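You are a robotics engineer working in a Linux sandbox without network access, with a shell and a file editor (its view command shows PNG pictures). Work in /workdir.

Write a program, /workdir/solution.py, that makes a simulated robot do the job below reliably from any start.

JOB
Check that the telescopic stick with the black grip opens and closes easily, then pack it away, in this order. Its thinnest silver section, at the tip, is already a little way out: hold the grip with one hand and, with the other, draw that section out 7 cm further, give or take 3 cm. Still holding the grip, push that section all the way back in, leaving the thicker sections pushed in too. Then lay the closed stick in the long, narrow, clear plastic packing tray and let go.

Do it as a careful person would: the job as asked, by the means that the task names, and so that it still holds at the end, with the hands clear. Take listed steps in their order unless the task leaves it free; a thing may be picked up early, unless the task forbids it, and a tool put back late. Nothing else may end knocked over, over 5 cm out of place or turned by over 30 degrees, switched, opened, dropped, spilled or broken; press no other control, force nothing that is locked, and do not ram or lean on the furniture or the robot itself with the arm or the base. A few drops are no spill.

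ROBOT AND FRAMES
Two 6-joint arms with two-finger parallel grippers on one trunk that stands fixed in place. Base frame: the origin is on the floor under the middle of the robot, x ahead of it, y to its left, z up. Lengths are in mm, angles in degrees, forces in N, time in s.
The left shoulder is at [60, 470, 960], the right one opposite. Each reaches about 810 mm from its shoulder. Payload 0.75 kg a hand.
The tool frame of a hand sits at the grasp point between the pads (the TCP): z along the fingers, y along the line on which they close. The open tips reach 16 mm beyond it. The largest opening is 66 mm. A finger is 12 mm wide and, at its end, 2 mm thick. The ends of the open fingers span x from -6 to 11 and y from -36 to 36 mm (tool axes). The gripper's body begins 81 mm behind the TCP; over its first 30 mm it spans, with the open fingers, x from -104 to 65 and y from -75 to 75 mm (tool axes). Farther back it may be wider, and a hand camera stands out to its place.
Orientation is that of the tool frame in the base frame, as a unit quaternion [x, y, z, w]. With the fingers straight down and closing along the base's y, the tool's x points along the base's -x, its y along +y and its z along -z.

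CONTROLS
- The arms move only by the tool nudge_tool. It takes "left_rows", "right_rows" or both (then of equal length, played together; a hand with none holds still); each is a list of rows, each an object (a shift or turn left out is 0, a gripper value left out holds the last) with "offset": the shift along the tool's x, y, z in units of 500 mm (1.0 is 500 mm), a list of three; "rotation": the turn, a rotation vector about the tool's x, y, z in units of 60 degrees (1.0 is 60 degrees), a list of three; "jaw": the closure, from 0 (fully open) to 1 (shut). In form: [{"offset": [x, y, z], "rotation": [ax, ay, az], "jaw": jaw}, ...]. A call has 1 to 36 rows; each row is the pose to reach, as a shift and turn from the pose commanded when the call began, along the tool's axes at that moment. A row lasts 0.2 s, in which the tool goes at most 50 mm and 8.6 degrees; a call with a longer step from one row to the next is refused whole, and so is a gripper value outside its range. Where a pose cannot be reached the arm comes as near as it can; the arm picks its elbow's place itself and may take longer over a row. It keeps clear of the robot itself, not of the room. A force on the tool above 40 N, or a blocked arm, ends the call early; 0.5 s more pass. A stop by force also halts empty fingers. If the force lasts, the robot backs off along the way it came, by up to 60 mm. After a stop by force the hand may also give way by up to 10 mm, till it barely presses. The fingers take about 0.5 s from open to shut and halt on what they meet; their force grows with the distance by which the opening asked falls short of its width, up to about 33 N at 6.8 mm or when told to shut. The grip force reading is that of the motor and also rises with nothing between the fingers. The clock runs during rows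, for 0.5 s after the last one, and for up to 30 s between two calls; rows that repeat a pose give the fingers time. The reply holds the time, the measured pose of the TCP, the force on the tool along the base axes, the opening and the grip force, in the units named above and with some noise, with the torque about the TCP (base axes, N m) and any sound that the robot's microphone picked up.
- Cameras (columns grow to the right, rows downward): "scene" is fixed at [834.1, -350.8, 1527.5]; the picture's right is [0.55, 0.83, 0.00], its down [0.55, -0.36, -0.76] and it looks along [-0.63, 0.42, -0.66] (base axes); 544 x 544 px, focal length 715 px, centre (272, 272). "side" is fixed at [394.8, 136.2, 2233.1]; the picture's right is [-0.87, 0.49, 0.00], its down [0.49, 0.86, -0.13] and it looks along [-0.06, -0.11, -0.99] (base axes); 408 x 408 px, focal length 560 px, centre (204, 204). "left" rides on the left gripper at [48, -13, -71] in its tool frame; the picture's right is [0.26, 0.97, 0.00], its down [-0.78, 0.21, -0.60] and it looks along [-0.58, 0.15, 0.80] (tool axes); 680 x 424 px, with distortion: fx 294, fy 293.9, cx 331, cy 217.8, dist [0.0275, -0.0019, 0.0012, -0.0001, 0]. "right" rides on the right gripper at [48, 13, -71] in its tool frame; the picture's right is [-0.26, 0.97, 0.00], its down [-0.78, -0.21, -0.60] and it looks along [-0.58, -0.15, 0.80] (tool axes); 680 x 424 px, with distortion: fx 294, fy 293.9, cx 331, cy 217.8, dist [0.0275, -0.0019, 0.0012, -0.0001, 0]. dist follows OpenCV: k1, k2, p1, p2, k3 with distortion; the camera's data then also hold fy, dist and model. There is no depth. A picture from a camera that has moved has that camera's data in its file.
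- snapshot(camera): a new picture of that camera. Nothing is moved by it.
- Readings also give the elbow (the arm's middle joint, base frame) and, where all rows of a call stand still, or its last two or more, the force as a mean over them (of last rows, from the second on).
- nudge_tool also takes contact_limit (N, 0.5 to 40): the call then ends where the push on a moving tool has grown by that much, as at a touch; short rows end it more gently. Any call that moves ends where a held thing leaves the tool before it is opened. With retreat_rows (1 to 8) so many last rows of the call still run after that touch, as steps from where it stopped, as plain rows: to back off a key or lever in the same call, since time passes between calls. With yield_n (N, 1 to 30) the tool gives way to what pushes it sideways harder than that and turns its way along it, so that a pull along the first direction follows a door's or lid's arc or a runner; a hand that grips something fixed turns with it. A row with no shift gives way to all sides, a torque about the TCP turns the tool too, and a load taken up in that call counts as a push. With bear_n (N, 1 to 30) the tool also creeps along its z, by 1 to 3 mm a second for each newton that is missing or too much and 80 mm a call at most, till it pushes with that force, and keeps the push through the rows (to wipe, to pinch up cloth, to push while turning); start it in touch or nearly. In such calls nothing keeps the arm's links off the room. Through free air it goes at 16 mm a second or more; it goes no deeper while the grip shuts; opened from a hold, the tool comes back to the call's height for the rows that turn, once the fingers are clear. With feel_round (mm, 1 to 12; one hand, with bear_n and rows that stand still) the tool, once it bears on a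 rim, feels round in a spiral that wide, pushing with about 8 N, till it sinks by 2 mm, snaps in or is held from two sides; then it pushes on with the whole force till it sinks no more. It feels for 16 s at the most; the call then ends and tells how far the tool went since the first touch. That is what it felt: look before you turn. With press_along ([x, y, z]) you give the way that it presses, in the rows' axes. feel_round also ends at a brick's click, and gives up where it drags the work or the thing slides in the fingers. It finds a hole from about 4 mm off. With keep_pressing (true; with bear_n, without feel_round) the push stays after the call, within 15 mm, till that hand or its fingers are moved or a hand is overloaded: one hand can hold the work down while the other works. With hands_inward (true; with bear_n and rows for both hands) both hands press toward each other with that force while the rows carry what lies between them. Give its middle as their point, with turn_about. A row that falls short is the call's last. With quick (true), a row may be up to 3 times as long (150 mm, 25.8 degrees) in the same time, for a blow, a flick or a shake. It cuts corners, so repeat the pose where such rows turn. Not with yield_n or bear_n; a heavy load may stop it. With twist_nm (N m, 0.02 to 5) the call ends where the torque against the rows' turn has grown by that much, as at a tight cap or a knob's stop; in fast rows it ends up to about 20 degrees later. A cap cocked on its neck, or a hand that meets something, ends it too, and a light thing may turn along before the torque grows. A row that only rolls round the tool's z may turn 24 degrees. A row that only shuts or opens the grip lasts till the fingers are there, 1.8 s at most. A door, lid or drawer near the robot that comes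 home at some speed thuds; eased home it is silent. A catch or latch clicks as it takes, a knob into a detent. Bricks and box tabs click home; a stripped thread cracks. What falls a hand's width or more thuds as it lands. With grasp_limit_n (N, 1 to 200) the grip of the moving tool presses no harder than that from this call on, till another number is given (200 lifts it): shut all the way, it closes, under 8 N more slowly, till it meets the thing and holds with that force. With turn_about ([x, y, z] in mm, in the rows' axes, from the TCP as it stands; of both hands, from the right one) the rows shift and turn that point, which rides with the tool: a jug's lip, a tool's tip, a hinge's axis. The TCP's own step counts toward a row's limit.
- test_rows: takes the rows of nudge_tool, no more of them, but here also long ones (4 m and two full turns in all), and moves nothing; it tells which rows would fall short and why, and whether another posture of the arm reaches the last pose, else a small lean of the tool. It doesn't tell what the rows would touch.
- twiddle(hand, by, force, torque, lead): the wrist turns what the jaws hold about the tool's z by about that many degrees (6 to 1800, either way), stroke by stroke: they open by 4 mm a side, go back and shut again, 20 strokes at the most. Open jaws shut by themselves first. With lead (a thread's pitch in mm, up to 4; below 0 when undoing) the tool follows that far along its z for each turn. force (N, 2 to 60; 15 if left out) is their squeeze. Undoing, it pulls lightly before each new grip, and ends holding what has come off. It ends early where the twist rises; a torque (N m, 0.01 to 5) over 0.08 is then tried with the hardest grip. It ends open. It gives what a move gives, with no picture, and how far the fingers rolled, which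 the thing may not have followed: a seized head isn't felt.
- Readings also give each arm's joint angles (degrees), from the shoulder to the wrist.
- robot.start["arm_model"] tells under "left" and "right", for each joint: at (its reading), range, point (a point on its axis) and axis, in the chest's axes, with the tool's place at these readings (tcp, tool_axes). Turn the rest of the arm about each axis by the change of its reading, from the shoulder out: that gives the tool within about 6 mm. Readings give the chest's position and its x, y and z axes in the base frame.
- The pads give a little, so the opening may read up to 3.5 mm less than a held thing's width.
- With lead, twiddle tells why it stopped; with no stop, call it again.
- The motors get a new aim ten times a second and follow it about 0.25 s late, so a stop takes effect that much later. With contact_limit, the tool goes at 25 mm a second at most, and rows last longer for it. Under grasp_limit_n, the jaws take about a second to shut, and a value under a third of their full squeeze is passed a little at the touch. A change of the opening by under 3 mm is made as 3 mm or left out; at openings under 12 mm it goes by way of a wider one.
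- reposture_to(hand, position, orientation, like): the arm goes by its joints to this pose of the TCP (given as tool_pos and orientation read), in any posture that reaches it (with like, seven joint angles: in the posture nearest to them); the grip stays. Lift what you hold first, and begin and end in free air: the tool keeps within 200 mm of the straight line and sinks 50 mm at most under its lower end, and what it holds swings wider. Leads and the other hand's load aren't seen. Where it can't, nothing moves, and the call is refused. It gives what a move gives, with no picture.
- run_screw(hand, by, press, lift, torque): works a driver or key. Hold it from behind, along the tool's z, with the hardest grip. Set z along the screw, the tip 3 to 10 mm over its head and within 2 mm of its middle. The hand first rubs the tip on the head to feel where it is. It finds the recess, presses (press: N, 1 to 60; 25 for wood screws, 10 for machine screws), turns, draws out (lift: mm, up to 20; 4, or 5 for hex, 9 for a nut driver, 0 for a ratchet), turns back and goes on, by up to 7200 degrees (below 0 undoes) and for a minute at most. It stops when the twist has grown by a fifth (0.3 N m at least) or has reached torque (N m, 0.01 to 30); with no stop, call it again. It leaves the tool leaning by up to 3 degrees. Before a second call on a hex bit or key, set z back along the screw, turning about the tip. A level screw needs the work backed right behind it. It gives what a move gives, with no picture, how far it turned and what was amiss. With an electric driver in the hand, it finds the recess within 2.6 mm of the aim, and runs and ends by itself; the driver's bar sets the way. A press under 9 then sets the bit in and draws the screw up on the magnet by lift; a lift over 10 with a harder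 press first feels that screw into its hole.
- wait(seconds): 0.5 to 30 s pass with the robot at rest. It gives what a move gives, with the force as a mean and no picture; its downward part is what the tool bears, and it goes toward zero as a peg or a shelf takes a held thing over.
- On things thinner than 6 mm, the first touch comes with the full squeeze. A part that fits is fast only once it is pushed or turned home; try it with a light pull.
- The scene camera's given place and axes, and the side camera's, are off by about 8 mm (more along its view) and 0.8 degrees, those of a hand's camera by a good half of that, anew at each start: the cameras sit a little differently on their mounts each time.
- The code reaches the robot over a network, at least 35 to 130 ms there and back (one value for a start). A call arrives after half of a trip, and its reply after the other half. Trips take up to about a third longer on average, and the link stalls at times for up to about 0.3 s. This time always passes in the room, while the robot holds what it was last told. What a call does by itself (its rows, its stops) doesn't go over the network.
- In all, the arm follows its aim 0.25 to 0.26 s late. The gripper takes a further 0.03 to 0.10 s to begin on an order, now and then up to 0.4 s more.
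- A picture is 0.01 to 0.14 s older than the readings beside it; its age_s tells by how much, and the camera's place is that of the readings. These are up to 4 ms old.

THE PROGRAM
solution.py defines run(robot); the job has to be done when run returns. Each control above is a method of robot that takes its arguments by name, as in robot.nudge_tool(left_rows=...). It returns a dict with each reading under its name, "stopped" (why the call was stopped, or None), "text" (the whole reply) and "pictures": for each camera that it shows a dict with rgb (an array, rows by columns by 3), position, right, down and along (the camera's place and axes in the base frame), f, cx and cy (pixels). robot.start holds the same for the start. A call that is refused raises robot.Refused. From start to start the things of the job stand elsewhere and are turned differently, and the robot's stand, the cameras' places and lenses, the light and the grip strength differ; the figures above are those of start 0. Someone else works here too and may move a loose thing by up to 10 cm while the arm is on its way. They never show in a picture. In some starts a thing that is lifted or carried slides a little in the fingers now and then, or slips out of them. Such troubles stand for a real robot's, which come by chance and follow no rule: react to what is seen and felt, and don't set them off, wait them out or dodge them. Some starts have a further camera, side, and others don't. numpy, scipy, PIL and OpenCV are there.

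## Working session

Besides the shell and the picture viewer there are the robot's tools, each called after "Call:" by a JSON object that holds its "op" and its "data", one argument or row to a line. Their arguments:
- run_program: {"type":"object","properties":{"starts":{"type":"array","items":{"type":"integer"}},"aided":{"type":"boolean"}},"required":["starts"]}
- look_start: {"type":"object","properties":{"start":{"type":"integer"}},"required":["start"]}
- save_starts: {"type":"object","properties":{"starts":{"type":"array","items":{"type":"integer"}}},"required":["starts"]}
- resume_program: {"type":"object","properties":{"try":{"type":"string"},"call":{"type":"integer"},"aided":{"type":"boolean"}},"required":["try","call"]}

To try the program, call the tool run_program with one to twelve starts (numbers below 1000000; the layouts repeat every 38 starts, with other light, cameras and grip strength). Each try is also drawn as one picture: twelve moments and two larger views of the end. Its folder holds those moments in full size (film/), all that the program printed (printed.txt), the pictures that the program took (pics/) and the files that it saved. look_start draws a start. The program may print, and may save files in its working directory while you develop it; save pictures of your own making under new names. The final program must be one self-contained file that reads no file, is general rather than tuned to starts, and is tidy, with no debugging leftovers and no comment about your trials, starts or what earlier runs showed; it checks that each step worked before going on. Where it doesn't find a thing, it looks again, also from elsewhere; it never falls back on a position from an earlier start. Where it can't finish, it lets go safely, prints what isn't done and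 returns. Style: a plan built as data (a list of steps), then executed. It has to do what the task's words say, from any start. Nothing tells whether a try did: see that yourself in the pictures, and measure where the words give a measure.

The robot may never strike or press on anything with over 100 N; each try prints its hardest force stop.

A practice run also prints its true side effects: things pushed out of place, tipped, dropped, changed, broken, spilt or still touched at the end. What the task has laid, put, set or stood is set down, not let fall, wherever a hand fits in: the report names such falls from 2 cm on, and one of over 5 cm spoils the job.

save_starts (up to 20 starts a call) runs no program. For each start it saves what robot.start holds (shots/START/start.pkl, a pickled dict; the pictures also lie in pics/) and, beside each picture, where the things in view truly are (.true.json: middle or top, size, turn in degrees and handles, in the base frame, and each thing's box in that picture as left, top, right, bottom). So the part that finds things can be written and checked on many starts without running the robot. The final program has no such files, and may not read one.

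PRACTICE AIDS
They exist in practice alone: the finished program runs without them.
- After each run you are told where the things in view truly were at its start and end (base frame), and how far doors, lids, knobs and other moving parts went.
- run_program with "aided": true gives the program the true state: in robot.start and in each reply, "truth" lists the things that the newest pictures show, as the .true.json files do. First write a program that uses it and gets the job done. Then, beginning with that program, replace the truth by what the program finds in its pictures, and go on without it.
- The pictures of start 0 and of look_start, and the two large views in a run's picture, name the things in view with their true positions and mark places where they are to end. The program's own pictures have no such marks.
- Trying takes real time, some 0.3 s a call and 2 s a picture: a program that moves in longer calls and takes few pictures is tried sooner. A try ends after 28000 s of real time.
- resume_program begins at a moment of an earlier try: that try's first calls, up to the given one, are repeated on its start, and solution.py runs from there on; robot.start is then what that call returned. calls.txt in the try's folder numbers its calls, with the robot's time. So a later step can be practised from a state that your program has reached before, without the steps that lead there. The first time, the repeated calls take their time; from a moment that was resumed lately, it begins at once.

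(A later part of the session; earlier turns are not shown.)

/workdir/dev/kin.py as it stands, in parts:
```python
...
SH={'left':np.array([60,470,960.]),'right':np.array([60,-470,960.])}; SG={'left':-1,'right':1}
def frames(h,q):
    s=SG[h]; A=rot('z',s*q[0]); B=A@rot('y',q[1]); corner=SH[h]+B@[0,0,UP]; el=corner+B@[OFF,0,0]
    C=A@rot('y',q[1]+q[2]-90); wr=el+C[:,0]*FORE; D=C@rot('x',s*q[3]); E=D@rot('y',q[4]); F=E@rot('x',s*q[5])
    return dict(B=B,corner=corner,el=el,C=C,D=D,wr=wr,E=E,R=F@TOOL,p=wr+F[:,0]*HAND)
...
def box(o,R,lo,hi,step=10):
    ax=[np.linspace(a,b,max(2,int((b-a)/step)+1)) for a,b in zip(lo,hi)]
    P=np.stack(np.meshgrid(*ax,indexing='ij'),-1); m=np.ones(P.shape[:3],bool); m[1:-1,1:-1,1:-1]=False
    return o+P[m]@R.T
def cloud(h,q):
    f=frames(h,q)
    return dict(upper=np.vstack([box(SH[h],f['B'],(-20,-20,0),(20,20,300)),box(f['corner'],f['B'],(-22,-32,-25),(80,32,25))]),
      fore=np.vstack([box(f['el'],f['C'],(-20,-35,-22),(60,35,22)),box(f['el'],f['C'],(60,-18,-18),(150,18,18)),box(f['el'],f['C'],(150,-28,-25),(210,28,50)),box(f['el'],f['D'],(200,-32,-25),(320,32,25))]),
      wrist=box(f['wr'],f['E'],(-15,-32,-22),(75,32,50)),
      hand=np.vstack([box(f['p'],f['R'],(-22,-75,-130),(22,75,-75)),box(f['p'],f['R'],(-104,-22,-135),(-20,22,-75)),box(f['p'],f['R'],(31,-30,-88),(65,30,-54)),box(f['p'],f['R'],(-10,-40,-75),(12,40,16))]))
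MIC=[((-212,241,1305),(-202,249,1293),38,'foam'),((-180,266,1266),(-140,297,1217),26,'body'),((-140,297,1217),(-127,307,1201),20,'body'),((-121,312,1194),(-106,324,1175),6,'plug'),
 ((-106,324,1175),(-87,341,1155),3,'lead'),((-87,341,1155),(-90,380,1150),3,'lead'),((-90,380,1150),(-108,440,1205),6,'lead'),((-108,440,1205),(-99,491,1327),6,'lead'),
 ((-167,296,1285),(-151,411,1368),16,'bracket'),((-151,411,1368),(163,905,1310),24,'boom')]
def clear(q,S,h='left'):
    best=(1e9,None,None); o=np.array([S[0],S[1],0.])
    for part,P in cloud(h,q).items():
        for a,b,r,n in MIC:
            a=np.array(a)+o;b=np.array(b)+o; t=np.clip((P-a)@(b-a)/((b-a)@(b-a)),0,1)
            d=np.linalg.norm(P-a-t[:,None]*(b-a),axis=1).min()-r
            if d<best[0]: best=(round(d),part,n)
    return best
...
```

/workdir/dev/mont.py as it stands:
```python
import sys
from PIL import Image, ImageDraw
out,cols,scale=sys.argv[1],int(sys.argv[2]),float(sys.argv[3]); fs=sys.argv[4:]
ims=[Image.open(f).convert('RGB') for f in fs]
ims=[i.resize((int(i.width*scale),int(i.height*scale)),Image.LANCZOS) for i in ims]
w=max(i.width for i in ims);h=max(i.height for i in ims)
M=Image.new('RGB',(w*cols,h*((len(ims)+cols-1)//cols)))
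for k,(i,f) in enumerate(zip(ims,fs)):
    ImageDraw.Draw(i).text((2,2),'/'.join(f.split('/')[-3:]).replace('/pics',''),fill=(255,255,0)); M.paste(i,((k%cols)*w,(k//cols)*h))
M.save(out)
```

Call:
{"op": "run_program", "data": {
  "starts": [26],
  "aided": true
}}

```text
start 26: the program ran to its end; ended at 65 s after 71 calls; force stops 0; side effects: mic foam was pushed out of place; mic lead was pushed out of place; mic was changed; mic lead is still touched; picture: runs/004_start26/film.png
truly, at the start (base frame, mm): telescopic stick middle [506.0, 188.0, 940.0], turned -79.0 degrees; stick tip section middle [492.0, 113.0, 940.0], slid to 35.0 (shut 0.0, open 218.0); clear packing tray middle [641.0, 14.0, 937.0], turned 86.0 degrees; microphone lead middle [405.0, 615.0, 1211.0]; microphone middle [336.0, 462.0, 1254.0], turned to 0.0 degrees (shut 0.0, open 25.0); microphone bracket middle [351.0, 541.0, 1335.0], turned to 0.0 degrees (shut 0.0, open -25.0); boom lock knob middle [376.0, 591.0, 1367.0], turned to 0.0 degrees (shut 0.0, open 120.0); foam windscreen middle [298.0, 432.0, 1300.0], turned 72.0 degrees; warranty card middle [447.0, 555.0, 930.0], turned 107.0 degrees; specification leaflet middle [486.0, 599.0, 931.0], its own corners [[551.0, 542.0, 930.0], [552.0, 557.0, 931.0], [413.0, 570.0, 931.0], [412.0, 555.0, 931.0]], 57% lying open; upper boom arm middle [509.0, 841.0, 1347.0], turned to 0.0 degrees (shut 0.0, open -30.0); camera box middle [599.0, 740.0, 976.0], turned -1.0 degrees; zip case middle [554.0, 492.0, 940.0], turned 95.0 degrees; case zip middle [604.0, 546.0, 948.0], slid to 0.0 (shut 104.0, open 0.0); white charging lead middle [545.0, 425.0, 940.0]; user guide leaflet middle [627.0, 611.0, 931.0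], its own corners [[694.0, 557.0, 930.0], [695.0, 572.0, 930.0], [555.0, 579.0, 930.0], [554.0, 564.0, 930.0]], 57% lying open
truly, at the end (base frame, mm): telescopic stick middle [506.0, 188.0, 940.0], turned -79.0 degrees; stick tip section middle [492.0, 113.0, 940.0], slid to 35.0 (shut 0.0, open 218.0); clear packing tray middle [641.0, 14.0, 937.0], turned 86.0 degrees; microphone lead middle [533.0, 525.0, 1115.0]; zip case middle [554.0, 492.0, 940.0], turned 95.0 degrees; case zip middle [604.0, 546.0, 948.0], slid to 0.0 (shut 104.0, open 0.0); white charging lead middle [545.0, 425.0, 940.0]; warranty card middle [447.0, 555.0, 930.0], turned 107.0 degrees; lid pocket cord middle [566.0, 407.0, 950.0]; big white plug middle [599.0, 435.0, 941.0], turned 95.0 degrees; zip case lid middle [562.0, 405.0, 945.0], turned to 167.3 degrees (shut 0.0, open 178.0); specification leaflet middle [486.0, 599.0, 931.0], its own corners [[551.0, 542.0, 930.0], [552.0, 557.0, 931.0], [413.0, 570.0, 931.0], [412.0, 555.0, 931.0]], 57% lying open; lid pocket cord middle [582.0, 408.0, 950.0]; lid pocket cord middle [595.0, 410.0, 950.0]; small white plug middle [604.0, 421.0, 944.0], turned 95.0 degrees; quick start card middle [596.0, 410.0, 943.0], turned 95.0 degrees
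truly, parts that move: stick tip section slides from 0 (shut) to 218 (open) mm: 35 at the start, 35 to 35 on the way, 35 at the end; microphone turns from 0 (shut) to 25 (open) degrees: 0 at the start, 0 to 19.1 on the way, 19.1 at the end; microphone bracket turns from 0 (shut) to -25 (open) degrees: 0 at the start, 0 to 0 on the way, 0 at the end; boom lock knob turns from 0 (shut) to 120 (open) degrees: 0 at the start, 0 to 0 on the way, 0 at the end; upper boom arm turns from 0 (shut) to -30 (open) degrees: 0 at the start, 0 to 0 on the way, 0 at the end; case zip slides from 104 (shut) to 0 (open) mm: 0 at the start, 0 to 0 on the way, 0 at the end; zip case lid turns from 0 (shut) to 178 (open) degrees: 167.3 at the start, 167.3 to 167.3 on the way, 167.3 at the end; stick fourth section slides from 0 (shut) to 218 (open) mm: 0 at the start, 0 to 0 on the way, 0 at the end
.8] e=[-202.    62.5   45.8] er=[ -2.4   2.3 -73. ] F=[14.  16.5  3.9] w=66.0 g=0.1 q=[ 50.4  15.9  82.9 -18.2  60.4  43.6]
look t=55.2 stop=None pics=[]
   l p=[ 327.8  522.2 1096.4] e=[-192.2  242.2   66.4] er=[ 0.4 -3.5 56. ] F=[8.3 0.9 3.4] w=66.0 g=0.1 q=[-10.  -17.9 101.8  -1.4  93.2 -44.1]
   r p=[ 415.3 -118.9 1076.4] e=[-211.7   66.6   59.4] er=[ -0.2   1.9 -73.1] F=[-16.2 -16.7 -11.2] w=66.0 g=0.1 q=[46.2 24.7 52.6 -3.7 94.8 32.7]
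away t=56.7 stop=None pics=[]
   l p=[ 327.7  522.2 1096.4] e=[-192.3  242.2   66.4] er=[ 0.4 -3.5 56.1] F=[9.  1.2 3.2] w=66.0 g=0.1 q=[-10.  -17.9 101.8  -1.4  93.2 -44.1]
   r p=[ 337.9   -5.4 1085.9] e=[-82.1 244.6  55.9] er=[ -3.1   3.1 -74.4] F=[-4.  -6.1 -0.9] w=66.0 g=0.1 q=[ 61.9  46.   12.6  -8.2 113.1  42.5]
look t=59.7 stop=None pics=[]
   l p=[ 336.6  542.8 1055.7] e=[-208.2  256.6   75.7] er=[-0.5 -4.3 53.7] F=[ 0.3 -4.7  6.1] w=66.0 g=0.4 q=[-17.7 -10.6 102.8   4.2  92.7  25.1]
   r p=[ 338.5   -4.1 1088.3] e=[-81.5 245.9  58.3] er=[ -2.2   3.1 -74.4] F=[ 0.7 -0.4  2.8] w=66.0 g=0.0 q=[ 61.9  46.2  11.8  -8.3 113.   42.6]
look t=61.0 stop=None pics=[]
   l p=[ 401.7  483.  1098.4] e=[-124.3  295.    68.4] er=[ 0.4 -3.4 56.8] F=[-13.6   3.4 -13.2] w=66.0 g=0.1 q=[ -5.    0.1  82.9   5.  101.7  41.7]
   r p=[ 338.4   -4.  1088. ] e=[-81.6 246.   58. ] er=[ -2.3   3.  -74.4] F=[-0.2 -0.7  1.9] w=66.0 g=0.0 q=[ 62.   46.2  11.8  -8.3 113.   42.6]
look t=62.2 stop=None pics=[]
   l p=[ 445.5  441.8 1080.4] e=[-69.2 312.7  70.4] er=[ 0.7 -3.2 56.9] F=[-17.3   7.8 -11.1] w=66.0 g=0.0 q=[  1.4   8.5  75.6   5.4 100.3  48.1]
   r p=[ 338.4   -3.9 1087.8] e=[-81.6 246.1  57.8] er=[ -2.3   3.  -74.4] F=[ 0.4 -0.6  3. ] w=66.0 g=0.1 q=[ 62.   46.2  11.9  -8.3 113.   42.6]
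look t=63.7 stop=None pics=[]
   l p=[ 516.1  501.2 1031.3] e=[-134.   357.5   64.3] er=[-5.1  2.5 47.7] F=[ -0.2 -24.8  -1.7] w=66.1 g=0.5 q=[-3.5 14.5 76.6 -1.  81.9 40.6]
   r p=[ 338.4   -3.7 1087.7] e=[-81.6 246.3  57.7] er=[ -2.4   3.1 -74.4] F=[ 0.3 -0.8  0.7] w=66.0 g=0.0 q=[ 62.   46.2  11.9  -8.3 113.   42.6]
look t=64.8 stop=stopped in row 2 (left hand): the arm was blocked (forearm on something outside); the commanded pose is now the measured one pics=[]
   l p=[ 525.   514.1 1038.2] e=[-120.2  440.2   -8.8] er=[-2.6  1.9 49.6] F=[15.7  2.   5.5] w=65.8 g=0.0 q=[-3.9 16.9 71.8 -3.6 84.7 42. ]
   r p=[ 338.3   -3.5 1087.6] e=[-81.7 246.5  57.6] er=[ -2.4   3.1 -74.4] F=[ 0.5  0.6 -0.1] w=66.0 g=0.0 q=[ 62.   46.2  12.   -8.3 113.   42.6]
```

Call:
{"op": "run_program", "data": {
  "starts": [29],
  "aided": true
}}

```text
start 29: the program ran to its end; ended at 66 s after 71 calls; force stops 0; side effects: none; picture: runs/005_start29/film.png
truly, at the start (base frame, mm): telescopic stick middle [506.0, 188.0, 940.0], turned -79.0 degrees; stick tip section middle [492.0, 113.0, 940.0], slid to 35.0 (shut 0.0, open 218.0); clear packing tray middle [672.0, 69.0, 937.0], turned 90.0 degrees; foam windscreen middle [298.0, 432.0, 1300.0], turned 72.0 degrees; microphone middle [336.0, 462.0, 1254.0], turned to 0.0 degrees (shut 0.0, open 25.0); wrist cord middle [596.0, 330.0, 932.0]; zip case lid middle [562.0, 405.0, 945.0], turned to 167.3 degrees (shut 0.0, open 178.0); lid pocket cord middle [566.0, 407.0, 950.0]; white charging lead middle [545.0, 425.0, 940.0]; lid pocket cord middle [582.0, 408.0, 950.0]; lid pocket cord middle [595.0, 410.0, 950.0]; quick start card middle [596.0, 410.0, 943.0], turned 95.0 degrees; lid pocket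 cord middle [608.0, 411.0, 950.0]; small white plug middle [604.0, 421.0, 944.0], turned 95.0 degrees; big white plug middle [599.0, 435.0, 941.0], turned 95.0 degrees; zip case middle [554.0, 492.0, 940.0], turned 95.0 degrees
truly, at the end (base frame, mm): telescopic stick middle [506.0, 188.0, 940.0], turned -79.0 degrees; stick tip section middle [492.0, 113.0, 940.0], slid to 35.0 (shut 0.0, open 218.0); clear packing tray middle [672.0, 69.0, 937.0], turned 90.0 degrees; stick first section middle [504.0, 180.0, 940.0], slid to 0.0 (shut 0.0, open 218.0); stick second section middle [504.0, 176.0, 940.0], slid to 0.0 (shut 0.0, open 218.0); stick third section middle [503.0, 172.0, 940.0], slid to 0.0 (shut 0.0, open 218.0); stick fourth section middle [502.0, 168.0, 940.0], slid to 0.0 (shut 0.0, open 218.0); wrist cord middle [596.0, 330.0, 932.0]; zip case lid middle [562.0, 405.0, 945.0], turned to 167.3 degrees (shut 0.0, open 178.0); lid pocket cord middle [566.0, 407.0, 950.0]; lid pocket cord middle [582.0, 408.0, 950.0]; lid pocket cord middle [595.0, 410.0, 950.0]; quick start card middle [596.0, 410.0, 943.0], turned 95.0 degrees; lid pocket cord middle [608.0, 411.0, 950.0]; white charging lead middle [545.0, 425.0, 940.0]; small white plug middle [604.0, 421.0, 944.0], turned 95.0 degrees
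truly, parts that move: stick tip section slides from 0 (shut) to 218 (open) mm: 35 at the start, 35 to 35 on the way, 35 at the end; microphone turns from 0 (shut) to 25 (open) degrees: 0 at the start, 0 to 0 on the way, 0 at the end; zip case lid turns from 0 (shut) to 178 (open) degrees: 167.3 at the start, 167.3 to 167.3 on the way, 167.3 at the end; stick first section slides from 0 (shut) to 218 (open) mm: 0 at the start, 0 to 0 on the way, 0 at the end; stick second section slides from 0 (shut) to 218 (open) mm: 0 at the start, 0 to 0 on the way, 0 at the end; stick third section slides from 0 (shut) to 218 (open) mm: 0 at the start, 0 to 0 on the way, 0 at the end; stick fourth section slides from 0 (shut) to 218 (open) mm: 0 at the start, 0 to 0 on the way, 0 at the end; camera light button slides from 0 (shut) to 2 (open) mm: -0 at the start, -0 to -0 on the way, -0 at the end
. ] F=[13.3 -6.   2. ] w=65.5 g=0.0 q=[ 22.4  30.9  53.6   0.3  97.3 -67.5]
   r p=[423.8 -83.2 987.6] e=[-248.2   37.8   25.6] er=[  2.7   3.9 -63.5] F=[12.6 14.6  1. ] w=65.5 g=0.0 q=[ 49.6  16.2  87.6 -10.6  47.1  29.6]
look t=56.1 stop=None pics=[]
   l p=[ 519.6  279.1 1016.2] e=[ -0.4  -0.9 -13.8] er=[0.2 1.7 0.2] F=[12.5 -6.3  1.1] w=65.5 g=0.0 q=[ 22.4  30.9  53.6   0.3  97.3 -67.5]
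   r p=[ 413.1  -93.6 1055.9] e=[-258.9   37.4   38.9] er=[  4.7   3.3 -63.1] F=[-16.1 -15.8 -10.3] w=65.5 g=0.1 q=[46.6 23.1 59.6  0.5 84.1 20.2]
away t=58.3 stop=None pics=[]
   l p=[ 519.6  279.3 1016.5] e=[ -0.4  -0.7 -13.5] er=[0.2 1.7 0.2] F=[11.3 -5.4  1.1] w=65.5 g=0.1 q=[ 22.4  30.8  53.6   0.3  97.2 -67.5]
   r p=[ 196.    76.2 1086.7] e=[-224.   326.2   56.7] er=[  4.3   3.2 -62.7] F=[ -4.6 -20.1  -8.7] w=65.5 g=0.0 q=[ 79.7  42.6  20.2 -10.8 102.9  49.4]
look t=61.4 stop=None pics=[]
   l p=[543.4 284.9 982.1] e=[-1.4 -1.3  2.1] er=[-0.6 -0.  -0.4] F=[-15.9   5.7  -3.7] w=65.5 g=0.0 q=[ 20.2  45.5  34.7   2.2 109.5   9.4]
   r p=[ 195.4   77.3 1087.9] e=[-224.6  327.3   57.9] er=[  4.4   3.2 -62.9] F=[ -1.6 -14.   -6.1] w=65.5 g=0.1 q=[ 79.8  43.8  17.8 -10.9 104.   49.4]
look t=62.7 stop=None pics=[]
   l p=[537.5 255.7 997.8] e=[ 11.5  67.7 -32.2] er=[-0.5 -0.  -0. ] F=[-20.4   9.1  -6.5] w=65.5 g=0.0 q=[ 23.2  51.6  19.8   2.9 118.1  13.4]
   r p=[ 195.4   77.4 1088. ] e=[-224.6  327.4   58. ] er=[  4.4   3.2 -62.9] F=[ -1.5 -13.9  -6.3] w=65.5 g=0.1 q=[ 79.8  43.8  17.8 -10.9 104.   49.4]
look t=63.8 stop=None pics=[]
   l p=[531.  226.2 986.5] e=[ 16.3  97.1 -23.5] er=[-0.5 -0.  -0. ] F=[-12.3   6.3  -1.9] w=65.5 g=0.1 q=[ 26.2  55.   15.5   3.5 118.9  16.7]
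   r p=[ 195.3   77.4 1088. ] e=[-224.7  327.4   58. ] er=[  4.5   3.3 -62.9] F=[ -1.8 -12.1  -3.8] w=65.5 g=0.1 q=[ 79.8  43.8  17.7 -10.9 104.   49.4]
look t=64.7 stop=None pics=[]
   l p=[539.4 229.5 980.8] e=[-132.6   30.5   13.8] er=[  1.2  18.8 -10.1] F=[-0.8 -0.1  1.3] w=65.5 g=0.0 q=[ 25.6  57.3  11.9   3.2 119.1  16.8]
   r p=[ 195.3   77.5 1088. ] e=[-224.7  327.5   58. ] er=[  4.5   3.3 -62.9] F=[ -1.6 -12.   -4.3] w=65.5 g=0.0 q=[ 79.9  43.8  17.7 -10.9 104.   49.4]
look t=65.6 stop=None pics=[]
   l p=[540.2 229.5 980. ] e=[-131.8  100.5  -67. ] er=[  1.3  18.6 -10. ] F=[0.6 0.  0.9] w=65.5 g=0.0 q=[ 25.6  57.3  12.1   3.  118.8  16.8]
   r p=[ 195.2   77.5 1088. ] e=[-224.8  327.5   58. ] er=[  4.5   3.3 -62.9] F=[ -2.  -10.6  -3.6] w=65.5 g=0.1 q=[ 79.9  43.8  17.7 -10.9 104.   49.4]
```

```bash
cd /workdir/runs/005_start29 && grep -v "^   l" printed.txt | cut -c1-170 | sed -n 1,22p; python3 - <<'E'
import pickle,numpy as np
np.set_printoptions(precision=1,suppress=True,linewidth=200)
o=np.array(pickle.load(open('joints.pkl','rb')))
for k in range(len(o)): print(k,(o[k,0,0]-o[0,0,0])[0].round(1),(o[k,0,1]-o[k,0,0]),(o[k,1,1]-o[k,1,0]))
log=pickle.load(open('log.pkl','rb'))
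for t,r in log:
    if t=='look': print([l for l in r['text'].split('\n') if not l.startswith(('left_','right_','chest','time'))])
E
```

```text
ready t=3.2 stop=None pics=[]
   r p=[ 418.6 -200.7 1035.2] e=[-1.4 -0.7  5.2] er=[ 0.5 -0.2 -0.1] F=[4.3 3.  6.4] w=66.1 g=0.0 q=[ 31.1  11.5  81.2  13.3  79.3 -60.4]
jaw 0.3 t=38.6 stop=None pics=[]
   r p=[ 414.2 -195.5 1033. ] e=[-1.5 -3.5  4.4] er=[0.4 0.1 0. ] F=[-11.3  -7.7  -6.3] w=46.1 g=0.1 q=[ 31.6  12.2  80.8  14.2  80.1 -60. ]
jaw 0.6 t=40.7 stop=None pics=[]
   r p=[ 414.1 -195.3 1033.1] e=[-1.6 -3.3  4.5] er=[0.4 0.1 0. ] F=[-12.9  -7.   -5.1] w=26.1 g=0.1 q=[ 31.6  12.2  80.7  14.2  80.2 -60. ]
jaw 0.8 t=42.7 stop=None pics=[]
   r p=[ 414.2 -195.1 1033.2] e=[-1.5 -3.1  4.6] er=[0.4 0.1 0. ] F=[-6.5 -4.4 -0.6] w=13.0 g=0.0 q=[ 31.6  12.2  80.6  14.2  80.2 -60. ]
jaw 1 t=44.7 stop=None pics=[]
   r p=[ 414.1 -194.9 1033.3] e=[-1.6 -2.9  4.7] er=[0.4 0.1 0.1] F=[-12.1  -7.5  -6. ] w=0.0 g=19.8 q=[ 31.6  12.3  80.6  14.3  80.3 -60. ]
jaw 0 t=46.9 stop=None pics=[]
   r p=[ 414.4 -194.7 1033.2] e=[-1.3 -2.7  4.6] er=[0.4 0.1 0. ] F=[-0.9 -0.4  2.2] w=65.5 g=0.1 q=[ 31.6  12.3  80.5  14.3  80.2 -60. ]
away t=48.4 stop=None pics=[]
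   r p=[ 414.4 -194.7 1033.1] e=[-1.3 -2.7  4.5] er=[0.4 0.1 0. ] F=[-1.3 -0.5  3.5] w=65.5 g=0.1 q=[ 31.6  12.3  80.6  14.3  80.2 -60. ]
look t=51.0 stop=None pics=[]
   r p=[460.4 -63.6 994.7] e=[-27.4 -78.2  24.7] er=[ 6.4 -6.2 36.6] F=[-7.2 -7.5 -0.6] w=65.5 g=0.0 q=[ 43.8  54.6  14.3   4.8 107.8  19.4]
look t=51.9 stop=None pics=[]
   r p=[459.  -65.6 995.5] e=[-28.8 -80.2 -14.5] er=[ 6.  -5.5 36.5] F=[-1.6 -2.  -1.5] w=65.5 g=0.1 q=[ 43.8  55.1  13.1   4.8 109.1  19.5]
look t=52.8 stop=None pics=[]
   r p=[458.9 -65.7 995.6] e=[-213.1   15.3   33.6] er=[  4.1   3.9 -63.4] F=[1.3 2.4 0.2] w=65.5 g=0.0 q=[ 43.8  54.4  14.5   4.8 108.4  19. ]
look t=54.6 stop=None pics=[]
   r p=[423.8 -83.2 987.6] e=[-248.2   37.8   25.6] er=[  2.7   3.9 -63.5] F=[12.6 14.6  1. ] w=65.5 g=0.0 q=[ 49.6  16.2  87.6 -10.6  47.1  29.6]
0 0.0 [-0.3 -0.6  0.2 -0.  -0.  -0.1] [-0.4 -1.   0.5  0.3 -0.2 -0.3]
1 0.4 [-0.2 -0.4  0.2 -0.2  0.  -0.1] [-0.5 -0.7  0.5  0.3  0.2 -0.2]
2 0.8 [-0.3 -0.6  0.6  0.1 -0.4 -0.1] [-0.5 -0.8  0.7  0.4 -0.  -0.4]
3 1.2 [-0.3 -0.5  0.4 -0.1 -0.2  0.1] [-0.5 -0.7  0.5  0.6  0.1 -0.4]
4 1.6 [-0.3 -0.2 -0.   0.1  0.2  0.1] [-0.5 -0.6  0.3  0.4  0.2 -0.3]
5 2.0 [-0.2 -0.3  0.1 -0.   0.3 -0.1] [-0.4 -0.6  0.3  0.3  0.3 -0.4]
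6 1.6 [ 0.   0.2 -0.4  0.4  0.6  0.2] [-0.  -0.2 -0.1  0.4  0.5 -0.1]
7 1.2 [-0.   0.5 -0.6  0.5  0.5  0.2] [-0.2  0.2 -0.1  0.8  0.3 -0.1]
8 0.8 [ 0.1  1.  -0.1  0.4 -0.   0.1] [-0.   0.6 -0.4  0.4  0.5 -0. ]
9 0.4 [ 0.1  1.5 -0.7  0.3  0.6  0.1] [-0.3  1.  -0.5  0.6  0.7 -0.4]
10 0.0 [-0.   1.9 -1.2  0.6  1.1 -0. ] [-0.1  1.2 -0.   0.5  0.3 -0.1]
11 -0.4 [-0.   1.8 -0.4  0.4  0.3  0.2] [-0.3  1.   0.2  0.9  0.1 -0.3]
12 -0.8 [ 0.   2.  -0.5  0.4  0.5  0.2] [-0.2  1.4 -0.2  0.9  0.5 -0.3]
13 -1.2 [ 0.   1.6 -0.   0.4 -0.1  0.2] [-0.2  1.3 -0.4  0.7  0.5  0.1]
14 -1.6 [ 0.   2.  -0.5  0.4  0.6 -0.1] [-0.1  1.2 -0.2  0.5  0.4  0.1]
15 -2.0 [-0.1  1.9 -0.6  0.5  0.2 -0.1] [-0.1  1.2 -0.1  0.5  0.3 -0.1]
16 -2.4 [-0.1  1.8 -0.3  0.4  0.2 -0.2] [-0.1  1.3 -0.3  0.5  0.3 -0.3]
17 -2.8 [ 0.   2.1 -0.6  0.5  0.6 -0.2] [-0.3  1.4 -0.5  0.5  0.6 -0.2]
18 -2.4 [-0.4  1.7 -0.2  0.2  0.1 -0.4] [-0.6  0.7  0.3  0.4 -0.  -0.6]
19 -2.0 [-0.2  1.1  0.3 -0.1 -0.1 -0.3] [-0.7  0.3  0.6  0.8 -0.  -0.6]
20 -1.6 [-0.5  0.8 -0.   0.3  0.2 -0.4] [-0.7 -0.   0.6  0.6 -0.  -0.5]
21 -1.2 [-0.4  0.3  0.5  0.3 -0.2 -0.3] [-0.5 -0.5  0.7  0.5 -0.2 -0.4]
22 -0.8 [-0.3 -0.  -0.3  0.1  0.4 -0.2] [-0.4 -0.7  0.6  0.1 -0.1 -0.2]
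23 -0.4 [-0.2 -0.4  0.  -0.2  0.  -0. ] [-0.5 -0.9  0.8  0.4 -0.2 -0.4]
24 0.0 [-0.3 -0.5  0.4  0.  -0.1 -0.1] [-0.4 -0.7  0.5  0.2  0.  -0.3]
25 0.4 [-0.2 -0.4  0.4 -0.1 -0.   0.1] [-0.5 -0.9  0.9  0.5 -0.2 -0.4]
26 0.4 [-0.2 -0.4  0.3 -0.1  0.   0.1] [-0.5 -0.9  0.8  0.5 -0.2 -0.3]
27 0.4 [-0.1 -0.3  0.2 -0.1  0.1  0.1] [-0.5 -0.9  0.7  0.5 -0.1 -0.3]
28 -2.6 [-0.1  1.8 -0.3  0.5  0.3  0.1] [-0.1  1.3 -0.4  0.6  0.7 -0. ]
29 -2.6 [-0.1  1.8 -0.3  0.5  0.2  0.1] [-0.2  1.3 -0.4  0.7  0.7 -0. ]
30 -2.6 [-0.1  1.8 -0.3  0.5  0.2  0. ] [-0.2  1.3 -0.3  0.7  0.7 -0.1]
31 0.4 [-0.3 -0.2 -0.   0.1  0.2 -0.2] [-0.5 -0.9  0.6  0.4  0.2 -0.4]
32 0.4 [-0.3 -0.1 -0.1  0.1  0.2 -0.2] [-0.4 -0.9  0.5  0.4  0.2 -0.3]
['right hand out of reach, approached as far as the arm can: row 10 (row 10: the arm is stretched; short by 9.0 mm and 3.0 degrees)', "right joints allow a turn about the tool's z of: [150.0, -190.0]"]
['right hand out of reach, approached as far as the arm can: row 1 (row 1: the arm is stretched; short by 30.0 mm and 0.0 degrees)', "right joints allow a turn about the tool's z of: [150.0, -190.0]"]
['right hand out of reach, approached as far as the arm can: row 1 (row 1: the arm is stretched; short by 13.0 mm and 6.0 degrees)', "right joints allow a turn about the tool's z of: [150.0, -190.0]"]
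["right joints allow a turn about the tool's z of: [140.0, -200.0]"]
["right joints allow a turn about the tool's z of: [150.0, -190.0]"]
["left joints allow a turn about the tool's z of: [180.0, -160.0]"]
['left hand out of reach, approached as far as the arm can: row 2 (row 2: joint 5 at its end (1 is at the shoulder); short by 38.0 mm and 0.0 degrees)', "left joints allow a turn about the tool's z of: [180.0, -160.0]"]
['left hand out of reach, approached as far as the arm can: row 2 (row 2: the arm is stretched; short by 32.0 mm and 0.0 degrees)', "left joints allow a turn about the tool's z of: [190.0, -150.0]"]
['left hand out of reach, approached as far as the arm can: row 1 (row 1: the arm is stretched; short by 22.0 mm and 3.0 degrees)', "left joints allow a turn about the tool's z of: [190.0, -150.0]"]
['left hand out of reach, approached as far as the arm can: row 1 (row 1: the arm is stretched; short by 34.0 mm and 0.0 degrees)', "left joints allow a turn about the tool's z of: [190.0, -150.0]"]
```

```bash
cd /workdir
ls runs/005_start29/pics/*.png | xargs -n1 basename | tr '\n' ' '; P=runs/005_start29/pics; python3 dev/mont.py /tmp/a.png 3 0.8 $(ls $P/*_right.png | sed -n '2,7p') $(ls $P/*_left.png | sed -n '7,9p')
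```

```text
000_left.png 000_right.png 000_scene.png 000_side.png 043_left.png 044_right.png 046_left.png 047_right.png 050_left.png 051_right.png 053_left.png 054_right.png 057_left.png 058_right.png 061_right.png 063_right.png 066_right.png 068_right.png 070_right.png 074_left.png 076_left.png 079_left.png 081_left.png 083_left.png 
```

View /tmp/a.png

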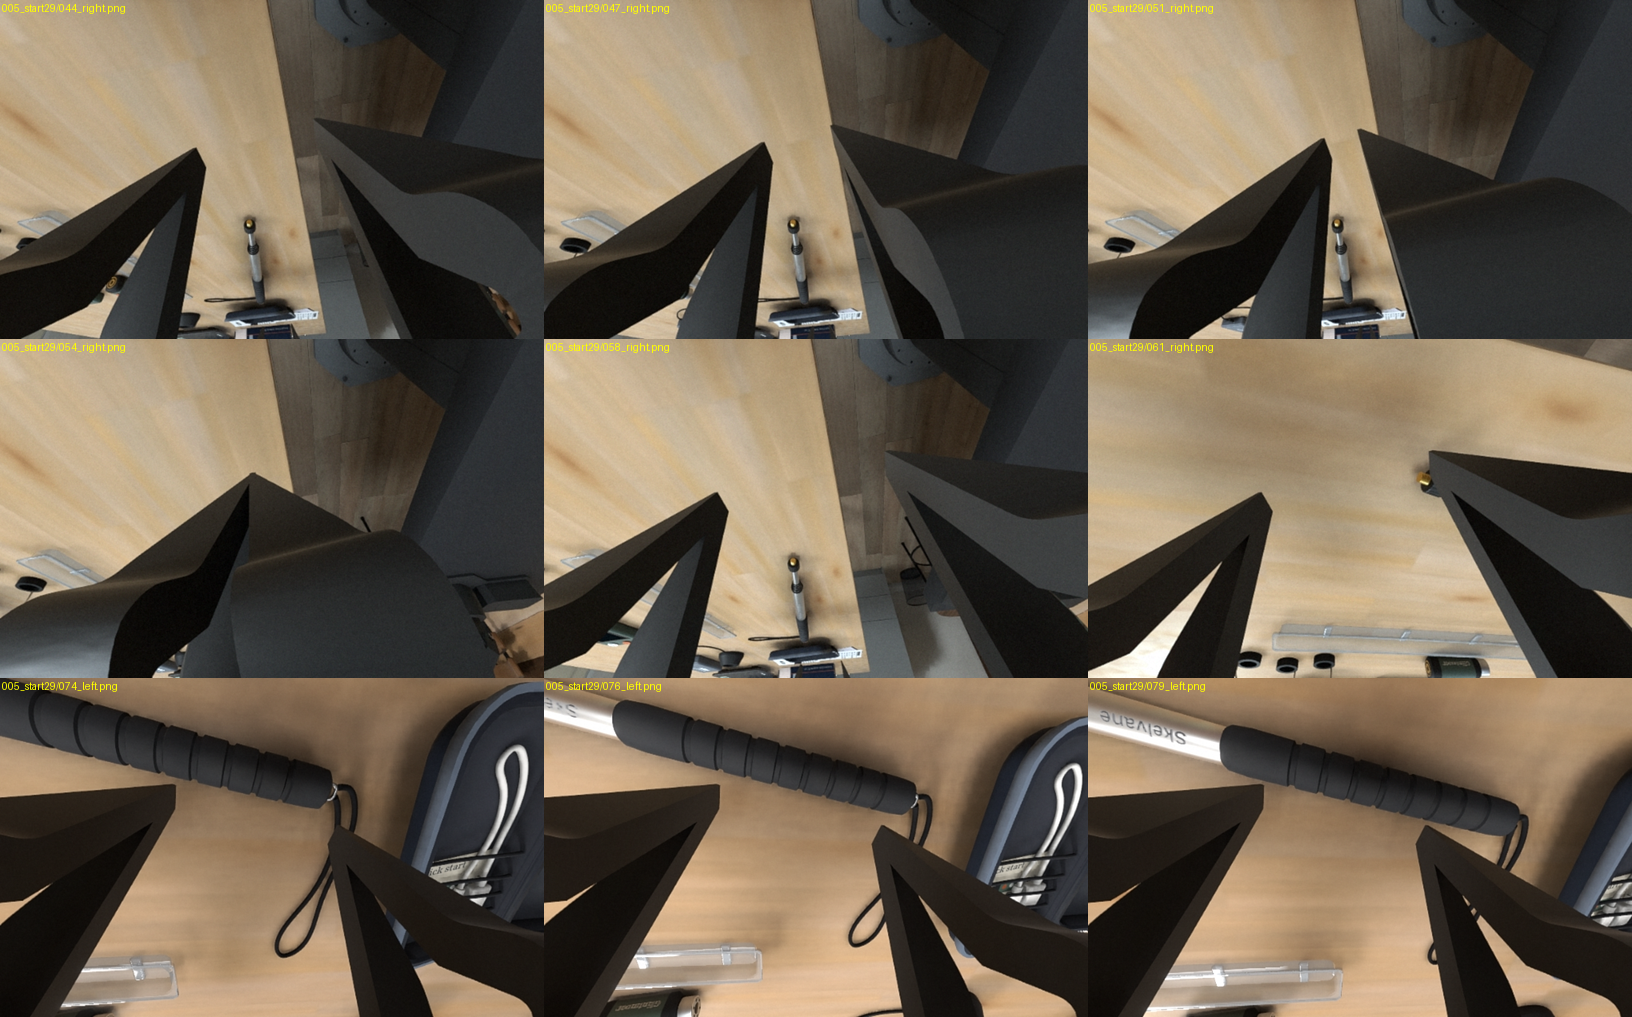

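```bash
cd /workdir && cat > dev/t3.py <<'E'
import sys; sys.path.insert(0,'/workdir/dev')
from kin import *; import pickle, itertools
np.set_printoptions(precision=0,suppress=True,linewidth=200)
SS=[(x,y) for x in (356,406,456,506) for y in (88,138,188,238)]
# sweep: mic points in (r,z)
pts=[]
for S in SS:
    for a,b,r,n in MIC:
        for t in np.linspace(0,1,12):
            P=np.array(a)*(1-t)+np.array(b)*t+[S[0],S[1],0]; pts.append((np.hypot(P[0]-60,P[1]-470),P[2],r))
pts=np.array(pts); pts=pts[pts[:,0]<450]
res=[]
for q2,q3,q5,q6 in itertools.product(range(-80,-44,5),range(150,173,4),range(25,56,5),(0,90)):
    q=[0,q2,q3,0,q5,q6]; f=frames('left',q)
    rw=f['wr'][0]-60
    if rw<45: continue
    c=cloud('left',q); P=np.vstack(list(c.values())); P=P[P[:,0]>60][::3]; r=np.hypot(P[:,0]-60,P[:,1]-470)
    mic=(np.hypot(r[:,None]-pts[:,0],P[:,2:]-pts[:,1])-pts[:,2]).min()
    H=c['hand']; rh=np.hypot(H[:,0]-60,H[:,1]-470)
    tab=(H[:,2]-930).min(); own=np.hypot(np.maximum(rh-60,0),np.maximum(H[:,2]-990,0)).min()
    res.append((min(mic,tab-5,own-5),mic,tab,own,rw,q2,q3,q5,q6))
res.sort(reverse=True)
for r in res[:12]: print(np.array(r))
E
python3 dev/t3.py
```

```text
[ 28.  28.  37.  33.  53. -65. 154.  45.  90.]
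[ 23.  23.  44.  34.  53. -65. 158.  30.  90.]
[ 23.  23.  46.  36.  52. -65. 150.  55.  90.]
[ 22.  33.  31.  27.  53. -65. 158.  35.  90.]
[ 21.  21.  32.  33.  70. -60. 150.  55.  90.]
[ 20.  28.  25.  32.  67. -60. 158.  30.  90.]
[ 20.  20.  39.  38.  67. -60. 158.  25.  90.]
[ 20.  20.  34.  41.  51. -65. 162.  30.   0.]
[ 20.  20.  32.  40.  69. -60. 154.  40.  90.]
[ 18.  18.  49.  42.  53. -65. 154.  40.  90.]
[ 17.  36.  27.  22.  53. -65. 154.  50.  90.]
[ 16.  28.  21.  31.  69. -60. 154.  45.  90.]
```

```bash
cd /workdir && cat > dev/t4.py <<'E'
import sys; sys.path.insert(0,'/workdir/dev')
from kin import *; import pickle, cv2, itertools
def proj(p,P):
    d=P-p['position']; z=d@p['along']; return np.stack([p['cx']+p['f']*(d@p['right'])/z,p['cy']+p['f']*(d@p['down'])/z],-1)
tiles=[]
for s,cam,h in [(7,'side','left'),(12,'side','left'),(31,'scene','right'),(23,'scene','right'),(28,'scene','left'),(12,'scene','right')]:
    st=pickle.load(open(f'/workdir/shots/{s}/start.pkl','rb')); p=st['pictures'][cam]
    q=np.array(st[h+'_joint angles'])[[0,1,3,4,5,6]]; f=frames(h,q)
    B=[(SH[h],f['B'],(-20,-20,0),(20,20,300)),(f['corner'],f['B'],(-22,-45,-25),(80,45,25)),(f['el'],f['C'],(-20,-48,-22),(60,48,22)),(f['el'],f['C'],(60,-18,-18),(150,18,18)),(f['el'],f['C'],(150,-28,-25),(210,28,50)),(f['el'],f['D'],(200,-32,-25),(320,32,25)),(f['wr'],f['E'],(-15,-32,-22),(75,32,50)),(f['p'],f['R'],(-22,-75,-130),(22,75,-75)),(f['p'],f['R'],(-104,-22,-135),(-20,22,-75))]
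    k=4; im=cv2.resize((255*(p['rgb']/255.)**.5).astype(np.uint8),None,fx=k,fy=k,interpolation=cv2.INTER_CUBIC); U=[]
    for o,R,lo,hi in B:
        C=np.array(list(itertools.product(*zip(lo,hi)))); uv=(proj(p,o+C@R.T)*k); U.append(uv)
        cv2.polylines(im,[cv2.convexHull(uv.astype(np.int32))],True,(0,255,0),1)
    U=np.vstack(U); c=(U.min(0)+U.max(0))/2; w=(U.max(0)-U.min(0)).max()*1.1
    M=np.array([[530/w,0,265-c[0]*530/w],[0,530/w,265-c[1]*530/w]]); tiles.append(cv2.warpAffine(cv2.GaussianBlur(im,(0,0),.8),M,(530,530)))
cv2.imwrite('/tmp/a.png',np.vstack([np.hstack(tiles[:3]),np.hstack(tiles[3:])])[...,::-1])
E
python3 dev/t4.py
```

```text
(no output)
```

View /tmp/a.png

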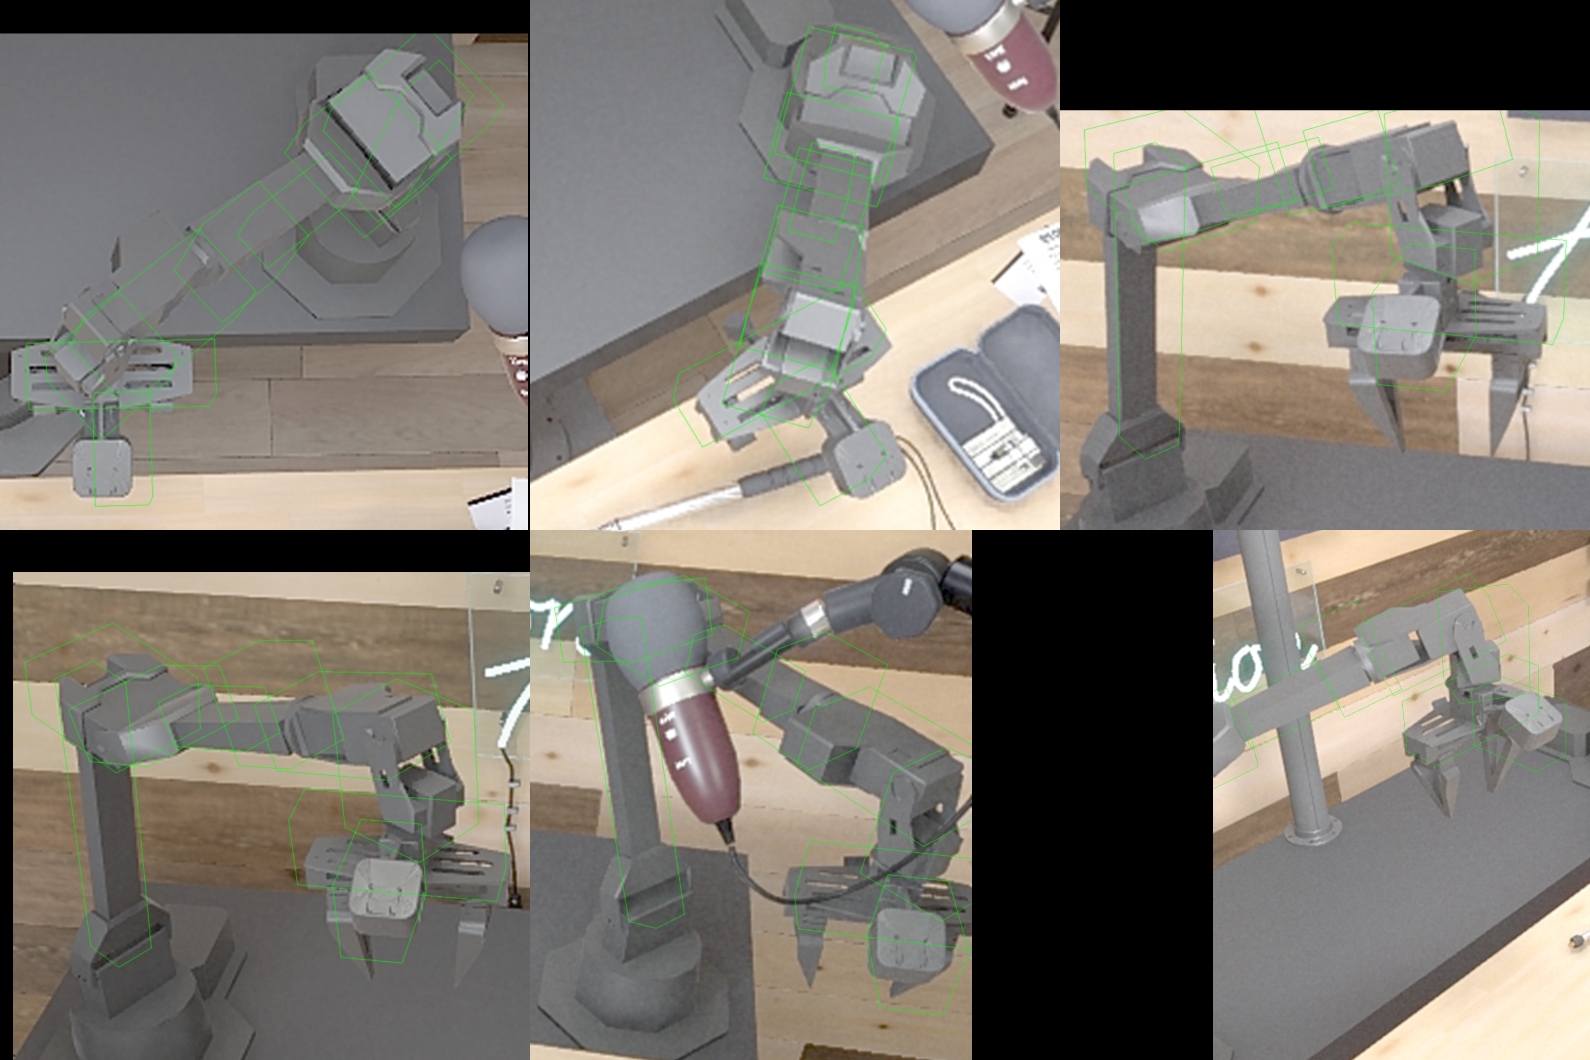

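```bash
cd /workdir && python3 - <<'E'
s=open('dev/kin.py').read()
a=s.index("    return dict(upper="); b=s.index("      hand=")
s=s[:a]+"""    return dict(upper=np.vstack([box(SH[h],f['B'],(-17,-17,0),(17,17,300)),box(f['corner'],f['B'],(-18,-25,-25),(20,25,18)),box(f['corner'],f['B'],(20,-44,-20),(75,44,18))]),
      fore=np.vstack([box(f['el'],f['C'],(-15,-49,-17),(45,49,17)),box(f['el'],f['C'],(45,-30,-17),(65,30,17)),box(f['el'],f['C'],(60,-16,-16),(150,16,16)),box(f['el'],f['C'],(140,-20,-48),(200,20,20)),box(f['el'],f['D'],(200,-27,-20),(316,27,20))]),
      wrist=box(f['wr'],f['E'],(-15,-28,-20),(75,28,42)),
"""+s[b:]
open('dev/kin.py','w').write(s)
E
cat > dev/t5.py <<'E'
import sys; sys.path.insert(0,'/workdir/dev')
from kin import *; import pickle, itertools
np.set_printoptions(precision=0,suppress=True,linewidth=200)
L=pickle.load(open('/workdir/dev/layouts.pkl','rb'))
SS=[(x,y) for x in (356,406,456,506) for y in (88,138,188,238)]
def seg(a,b,S,n=12):
    a=np.array(a,float);b=np.array(b,float); return min(clear(a+(b-a)*t,S) for t in np.linspace(0,1,n))
for sg in (1,-1):
    f=frames('left',[-75,-57,162,sg*90,85,0]); print(sg,f['p'],f['wr'],f['R'][:,0]*100)
sg=int(sys.argv[1])
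W=[(-70,-30,120,0,95,-20),(-75,-45,145,sg*60,85,0),(-75,-57,162,sg*90,85,0),(100,-57,162,sg*90,85,0),(100,-5,108,sg*90,85,0),(88,18,80,sg*90,85,0),(70,33,60,sg*45,80,0),(55,35,55,0,85,-45)]
for w in W: f=frames('left',w); print(w,'tcp',f['p'],'wr',f['wr'],'lowest',cloud('left',w)['hand'][:,2].min().round())
for s,S,T,y,q in L:
    if q[0]<0: print(s,S,clear(q,S),seg(q+.15*(np.array(W[0])-q),W[0],S),seg(W[0],W[1],S),seg(W[1],W[2],S))
for S in SS: print(S,[seg(W[i],W[i+1],S,40 if i==2 else 10) for i in range(2,len(W)-1)])
E
python3 dev/t5.py -1
```

```text
1 [ 275.  503. 1091.] [  78.  538. 1096.] [-16. -95.  26.]
-1 [-110.  606. 1091.] [  78.  538. 1096.] [-33. -91.  26.]
(-70, -30, 120, 0, 95, -20) tcp [ 123.  643. 1050.] wr [ 129.  659. 1250.] lowest 1032.0
(-75, -45, 145, -60, 85, 0) tcp [ -74.  636. 1061.] wr [  92.  591. 1162.] lowest 1018.0
(-75, -57, 162, -90, 85, 0) tcp [-110.  606. 1091.] wr [  78.  538. 1096.] lowest 1015.0
(100, -57, 162, -90, 85, 0) tcp [ 241.  349. 1091.] wr [  48.  400. 1096.] lowest 1015.0
(100, -5, 108, -90, 85, 0) tcp [ 197.   98. 1193.] wr [   3.  149. 1197.] lowest 1116.0
(88, 18, 80, -90, 85, 0) tcp [ 275.   14. 1183.] wr [  76.   24. 1185.] lowest 1106.0
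(70, 33, 60, -45, 80, 0) tcp [ 376.   10. 1023.] wr [ 235.  -12. 1163.] lowest 982.0
(55, 35, 55, 0, 85, -45) tcp [369.  29. 972.] wr [ 359.   43. 1172.] lowest 953.0
10 [456.0, 188.0, 940.0] (10, 'hand', 'lead') (32, 'hand', 'lead') (125, 'fore', 'foam') (158, 'fore', 'foam')
19 [456.0, 138.0, 940.0] (18, 'hand', 'lead') (43, 'hand', 'lead') (125, 'fore', 'foam') (154, 'fore', 'foam')
21 [456.0, 188.0, 940.0] (4, 'hand', 'lead') (24, 'hand', 'lead') (125, 'fore', 'foam') (158, 'fore', 'foam')
26 [506.0, 188.0, 940.0] (48, 'hand', 'lead') (66, 'hand', 'lead') (173, 'fore', 'foam') (202, 'fore', 'foam')
28 [356.0, 188.0, 940.0] (-5, 'wrist', 'lead') (-3, 'wrist', 'lead') (35, 'fore', 'foam') (79, 'fore', 'foam')
(356, 88) [(12, 'hand', 'lead'), (19, 'hand', 'body'), (22, 'fore', 'foam'), (19, 'upper', 'foam'), (3, 'upper', 'body')]
(356, 138) [(13, 'hand', 'lead'), (21, 'fore', 'foam'), (16, 'fore', 'foam'), (26, 'upper', 'foam'), (39, 'upper', 'foam')]
(356, 188) [(12, 'hand', 'lead'), (8, 'fore', 'foam'), (8, 'fore', 'foam'), (40, 'upper', 'foam'), (74, 'upper', 'foam')]
(356, 238) [(19, 'hand', 'lead'), (2, 'fore', 'foam'), (10, 'upper', 'foam'), (74, 'upper', 'foam'), (115, 'upper', 'foam')]
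(406, 88) [(22, 'hand', 'lead'), (49, 'hand', 'body'), (62, 'fore', 'foam'), (49, 'upper', 'foam'), (31, 'upper', 'foam')]
(406, 138) [(25, 'hand', 'lead'), (65, 'fore', 'foam'), (59, 'fore', 'foam'), (62, 'upper', 'foam'), (41, 'upper', 'foam')]
(406, 188) [(35, 'hand', 'lead'), (55, 'fore', 'foam'), (55, 'fore', 'foam'), (81, 'upper', 'foam'), (74, 'upper', 'foam')]
(406, 238) [(43, 'hand', 'plug'), (46, 'fore', 'foam'), (56, 'upper', 'foam'), (106, 'upper', 'foam'), (114, 'upper', 'foam')]
(456, 88) [(63, 'hand', 'body'), (71, 'hand', 'foam'), (105, 'fore', 'foam'), (82, 'upper', 'foam'), (57, 'upper', 'foam')]
(456, 138) [(58, 'hand', 'body'), (85, 'hand', 'foam'), (107, 'fore', 'foam'), (98, 'upper', 'foam'), (67, 'upper', 'foam')]
(456, 188) [(58, 'hand', 'body'), (103, 'fore', 'foam'), (104, 'fore', 'foam'), (123, 'upper', 'foam'), (91, 'upper', 'foam')]
(456, 238) [(63, 'hand', 'body'), (94, 'fore', 'foam'), (104, 'upper', 'foam'), (146, 'upper', 'foam'), (128, 'upper', 'foam')]
(506, 88) [(93, 'hand', 'body'), (95, 'hand', 'foam'), (152, 'fore', 'foam'), (119, 'upper', 'foam'), (88, 'upper', 'foam')]
(506, 138) [(87, 'hand', 'body'), (116, 'hand', 'foam'), (155, 'fore', 'foam'), (134, 'upper', 'foam'), (98, 'upper', 'foam')]
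(506, 188) [(86, 'hand', 'body'), (132, 'hand', 'foam'), (153, 'fore', 'foam'), (159, 'upper', 'foam'), (122, 'upper', 'foam')]
(506, 238) [(90, 'hand', 'body'), (143, 'fore', 'foam'), (153, 'upper', 'foam'), (189, 'upper', 'foam'), (154, 'upper', 'foam')]
```

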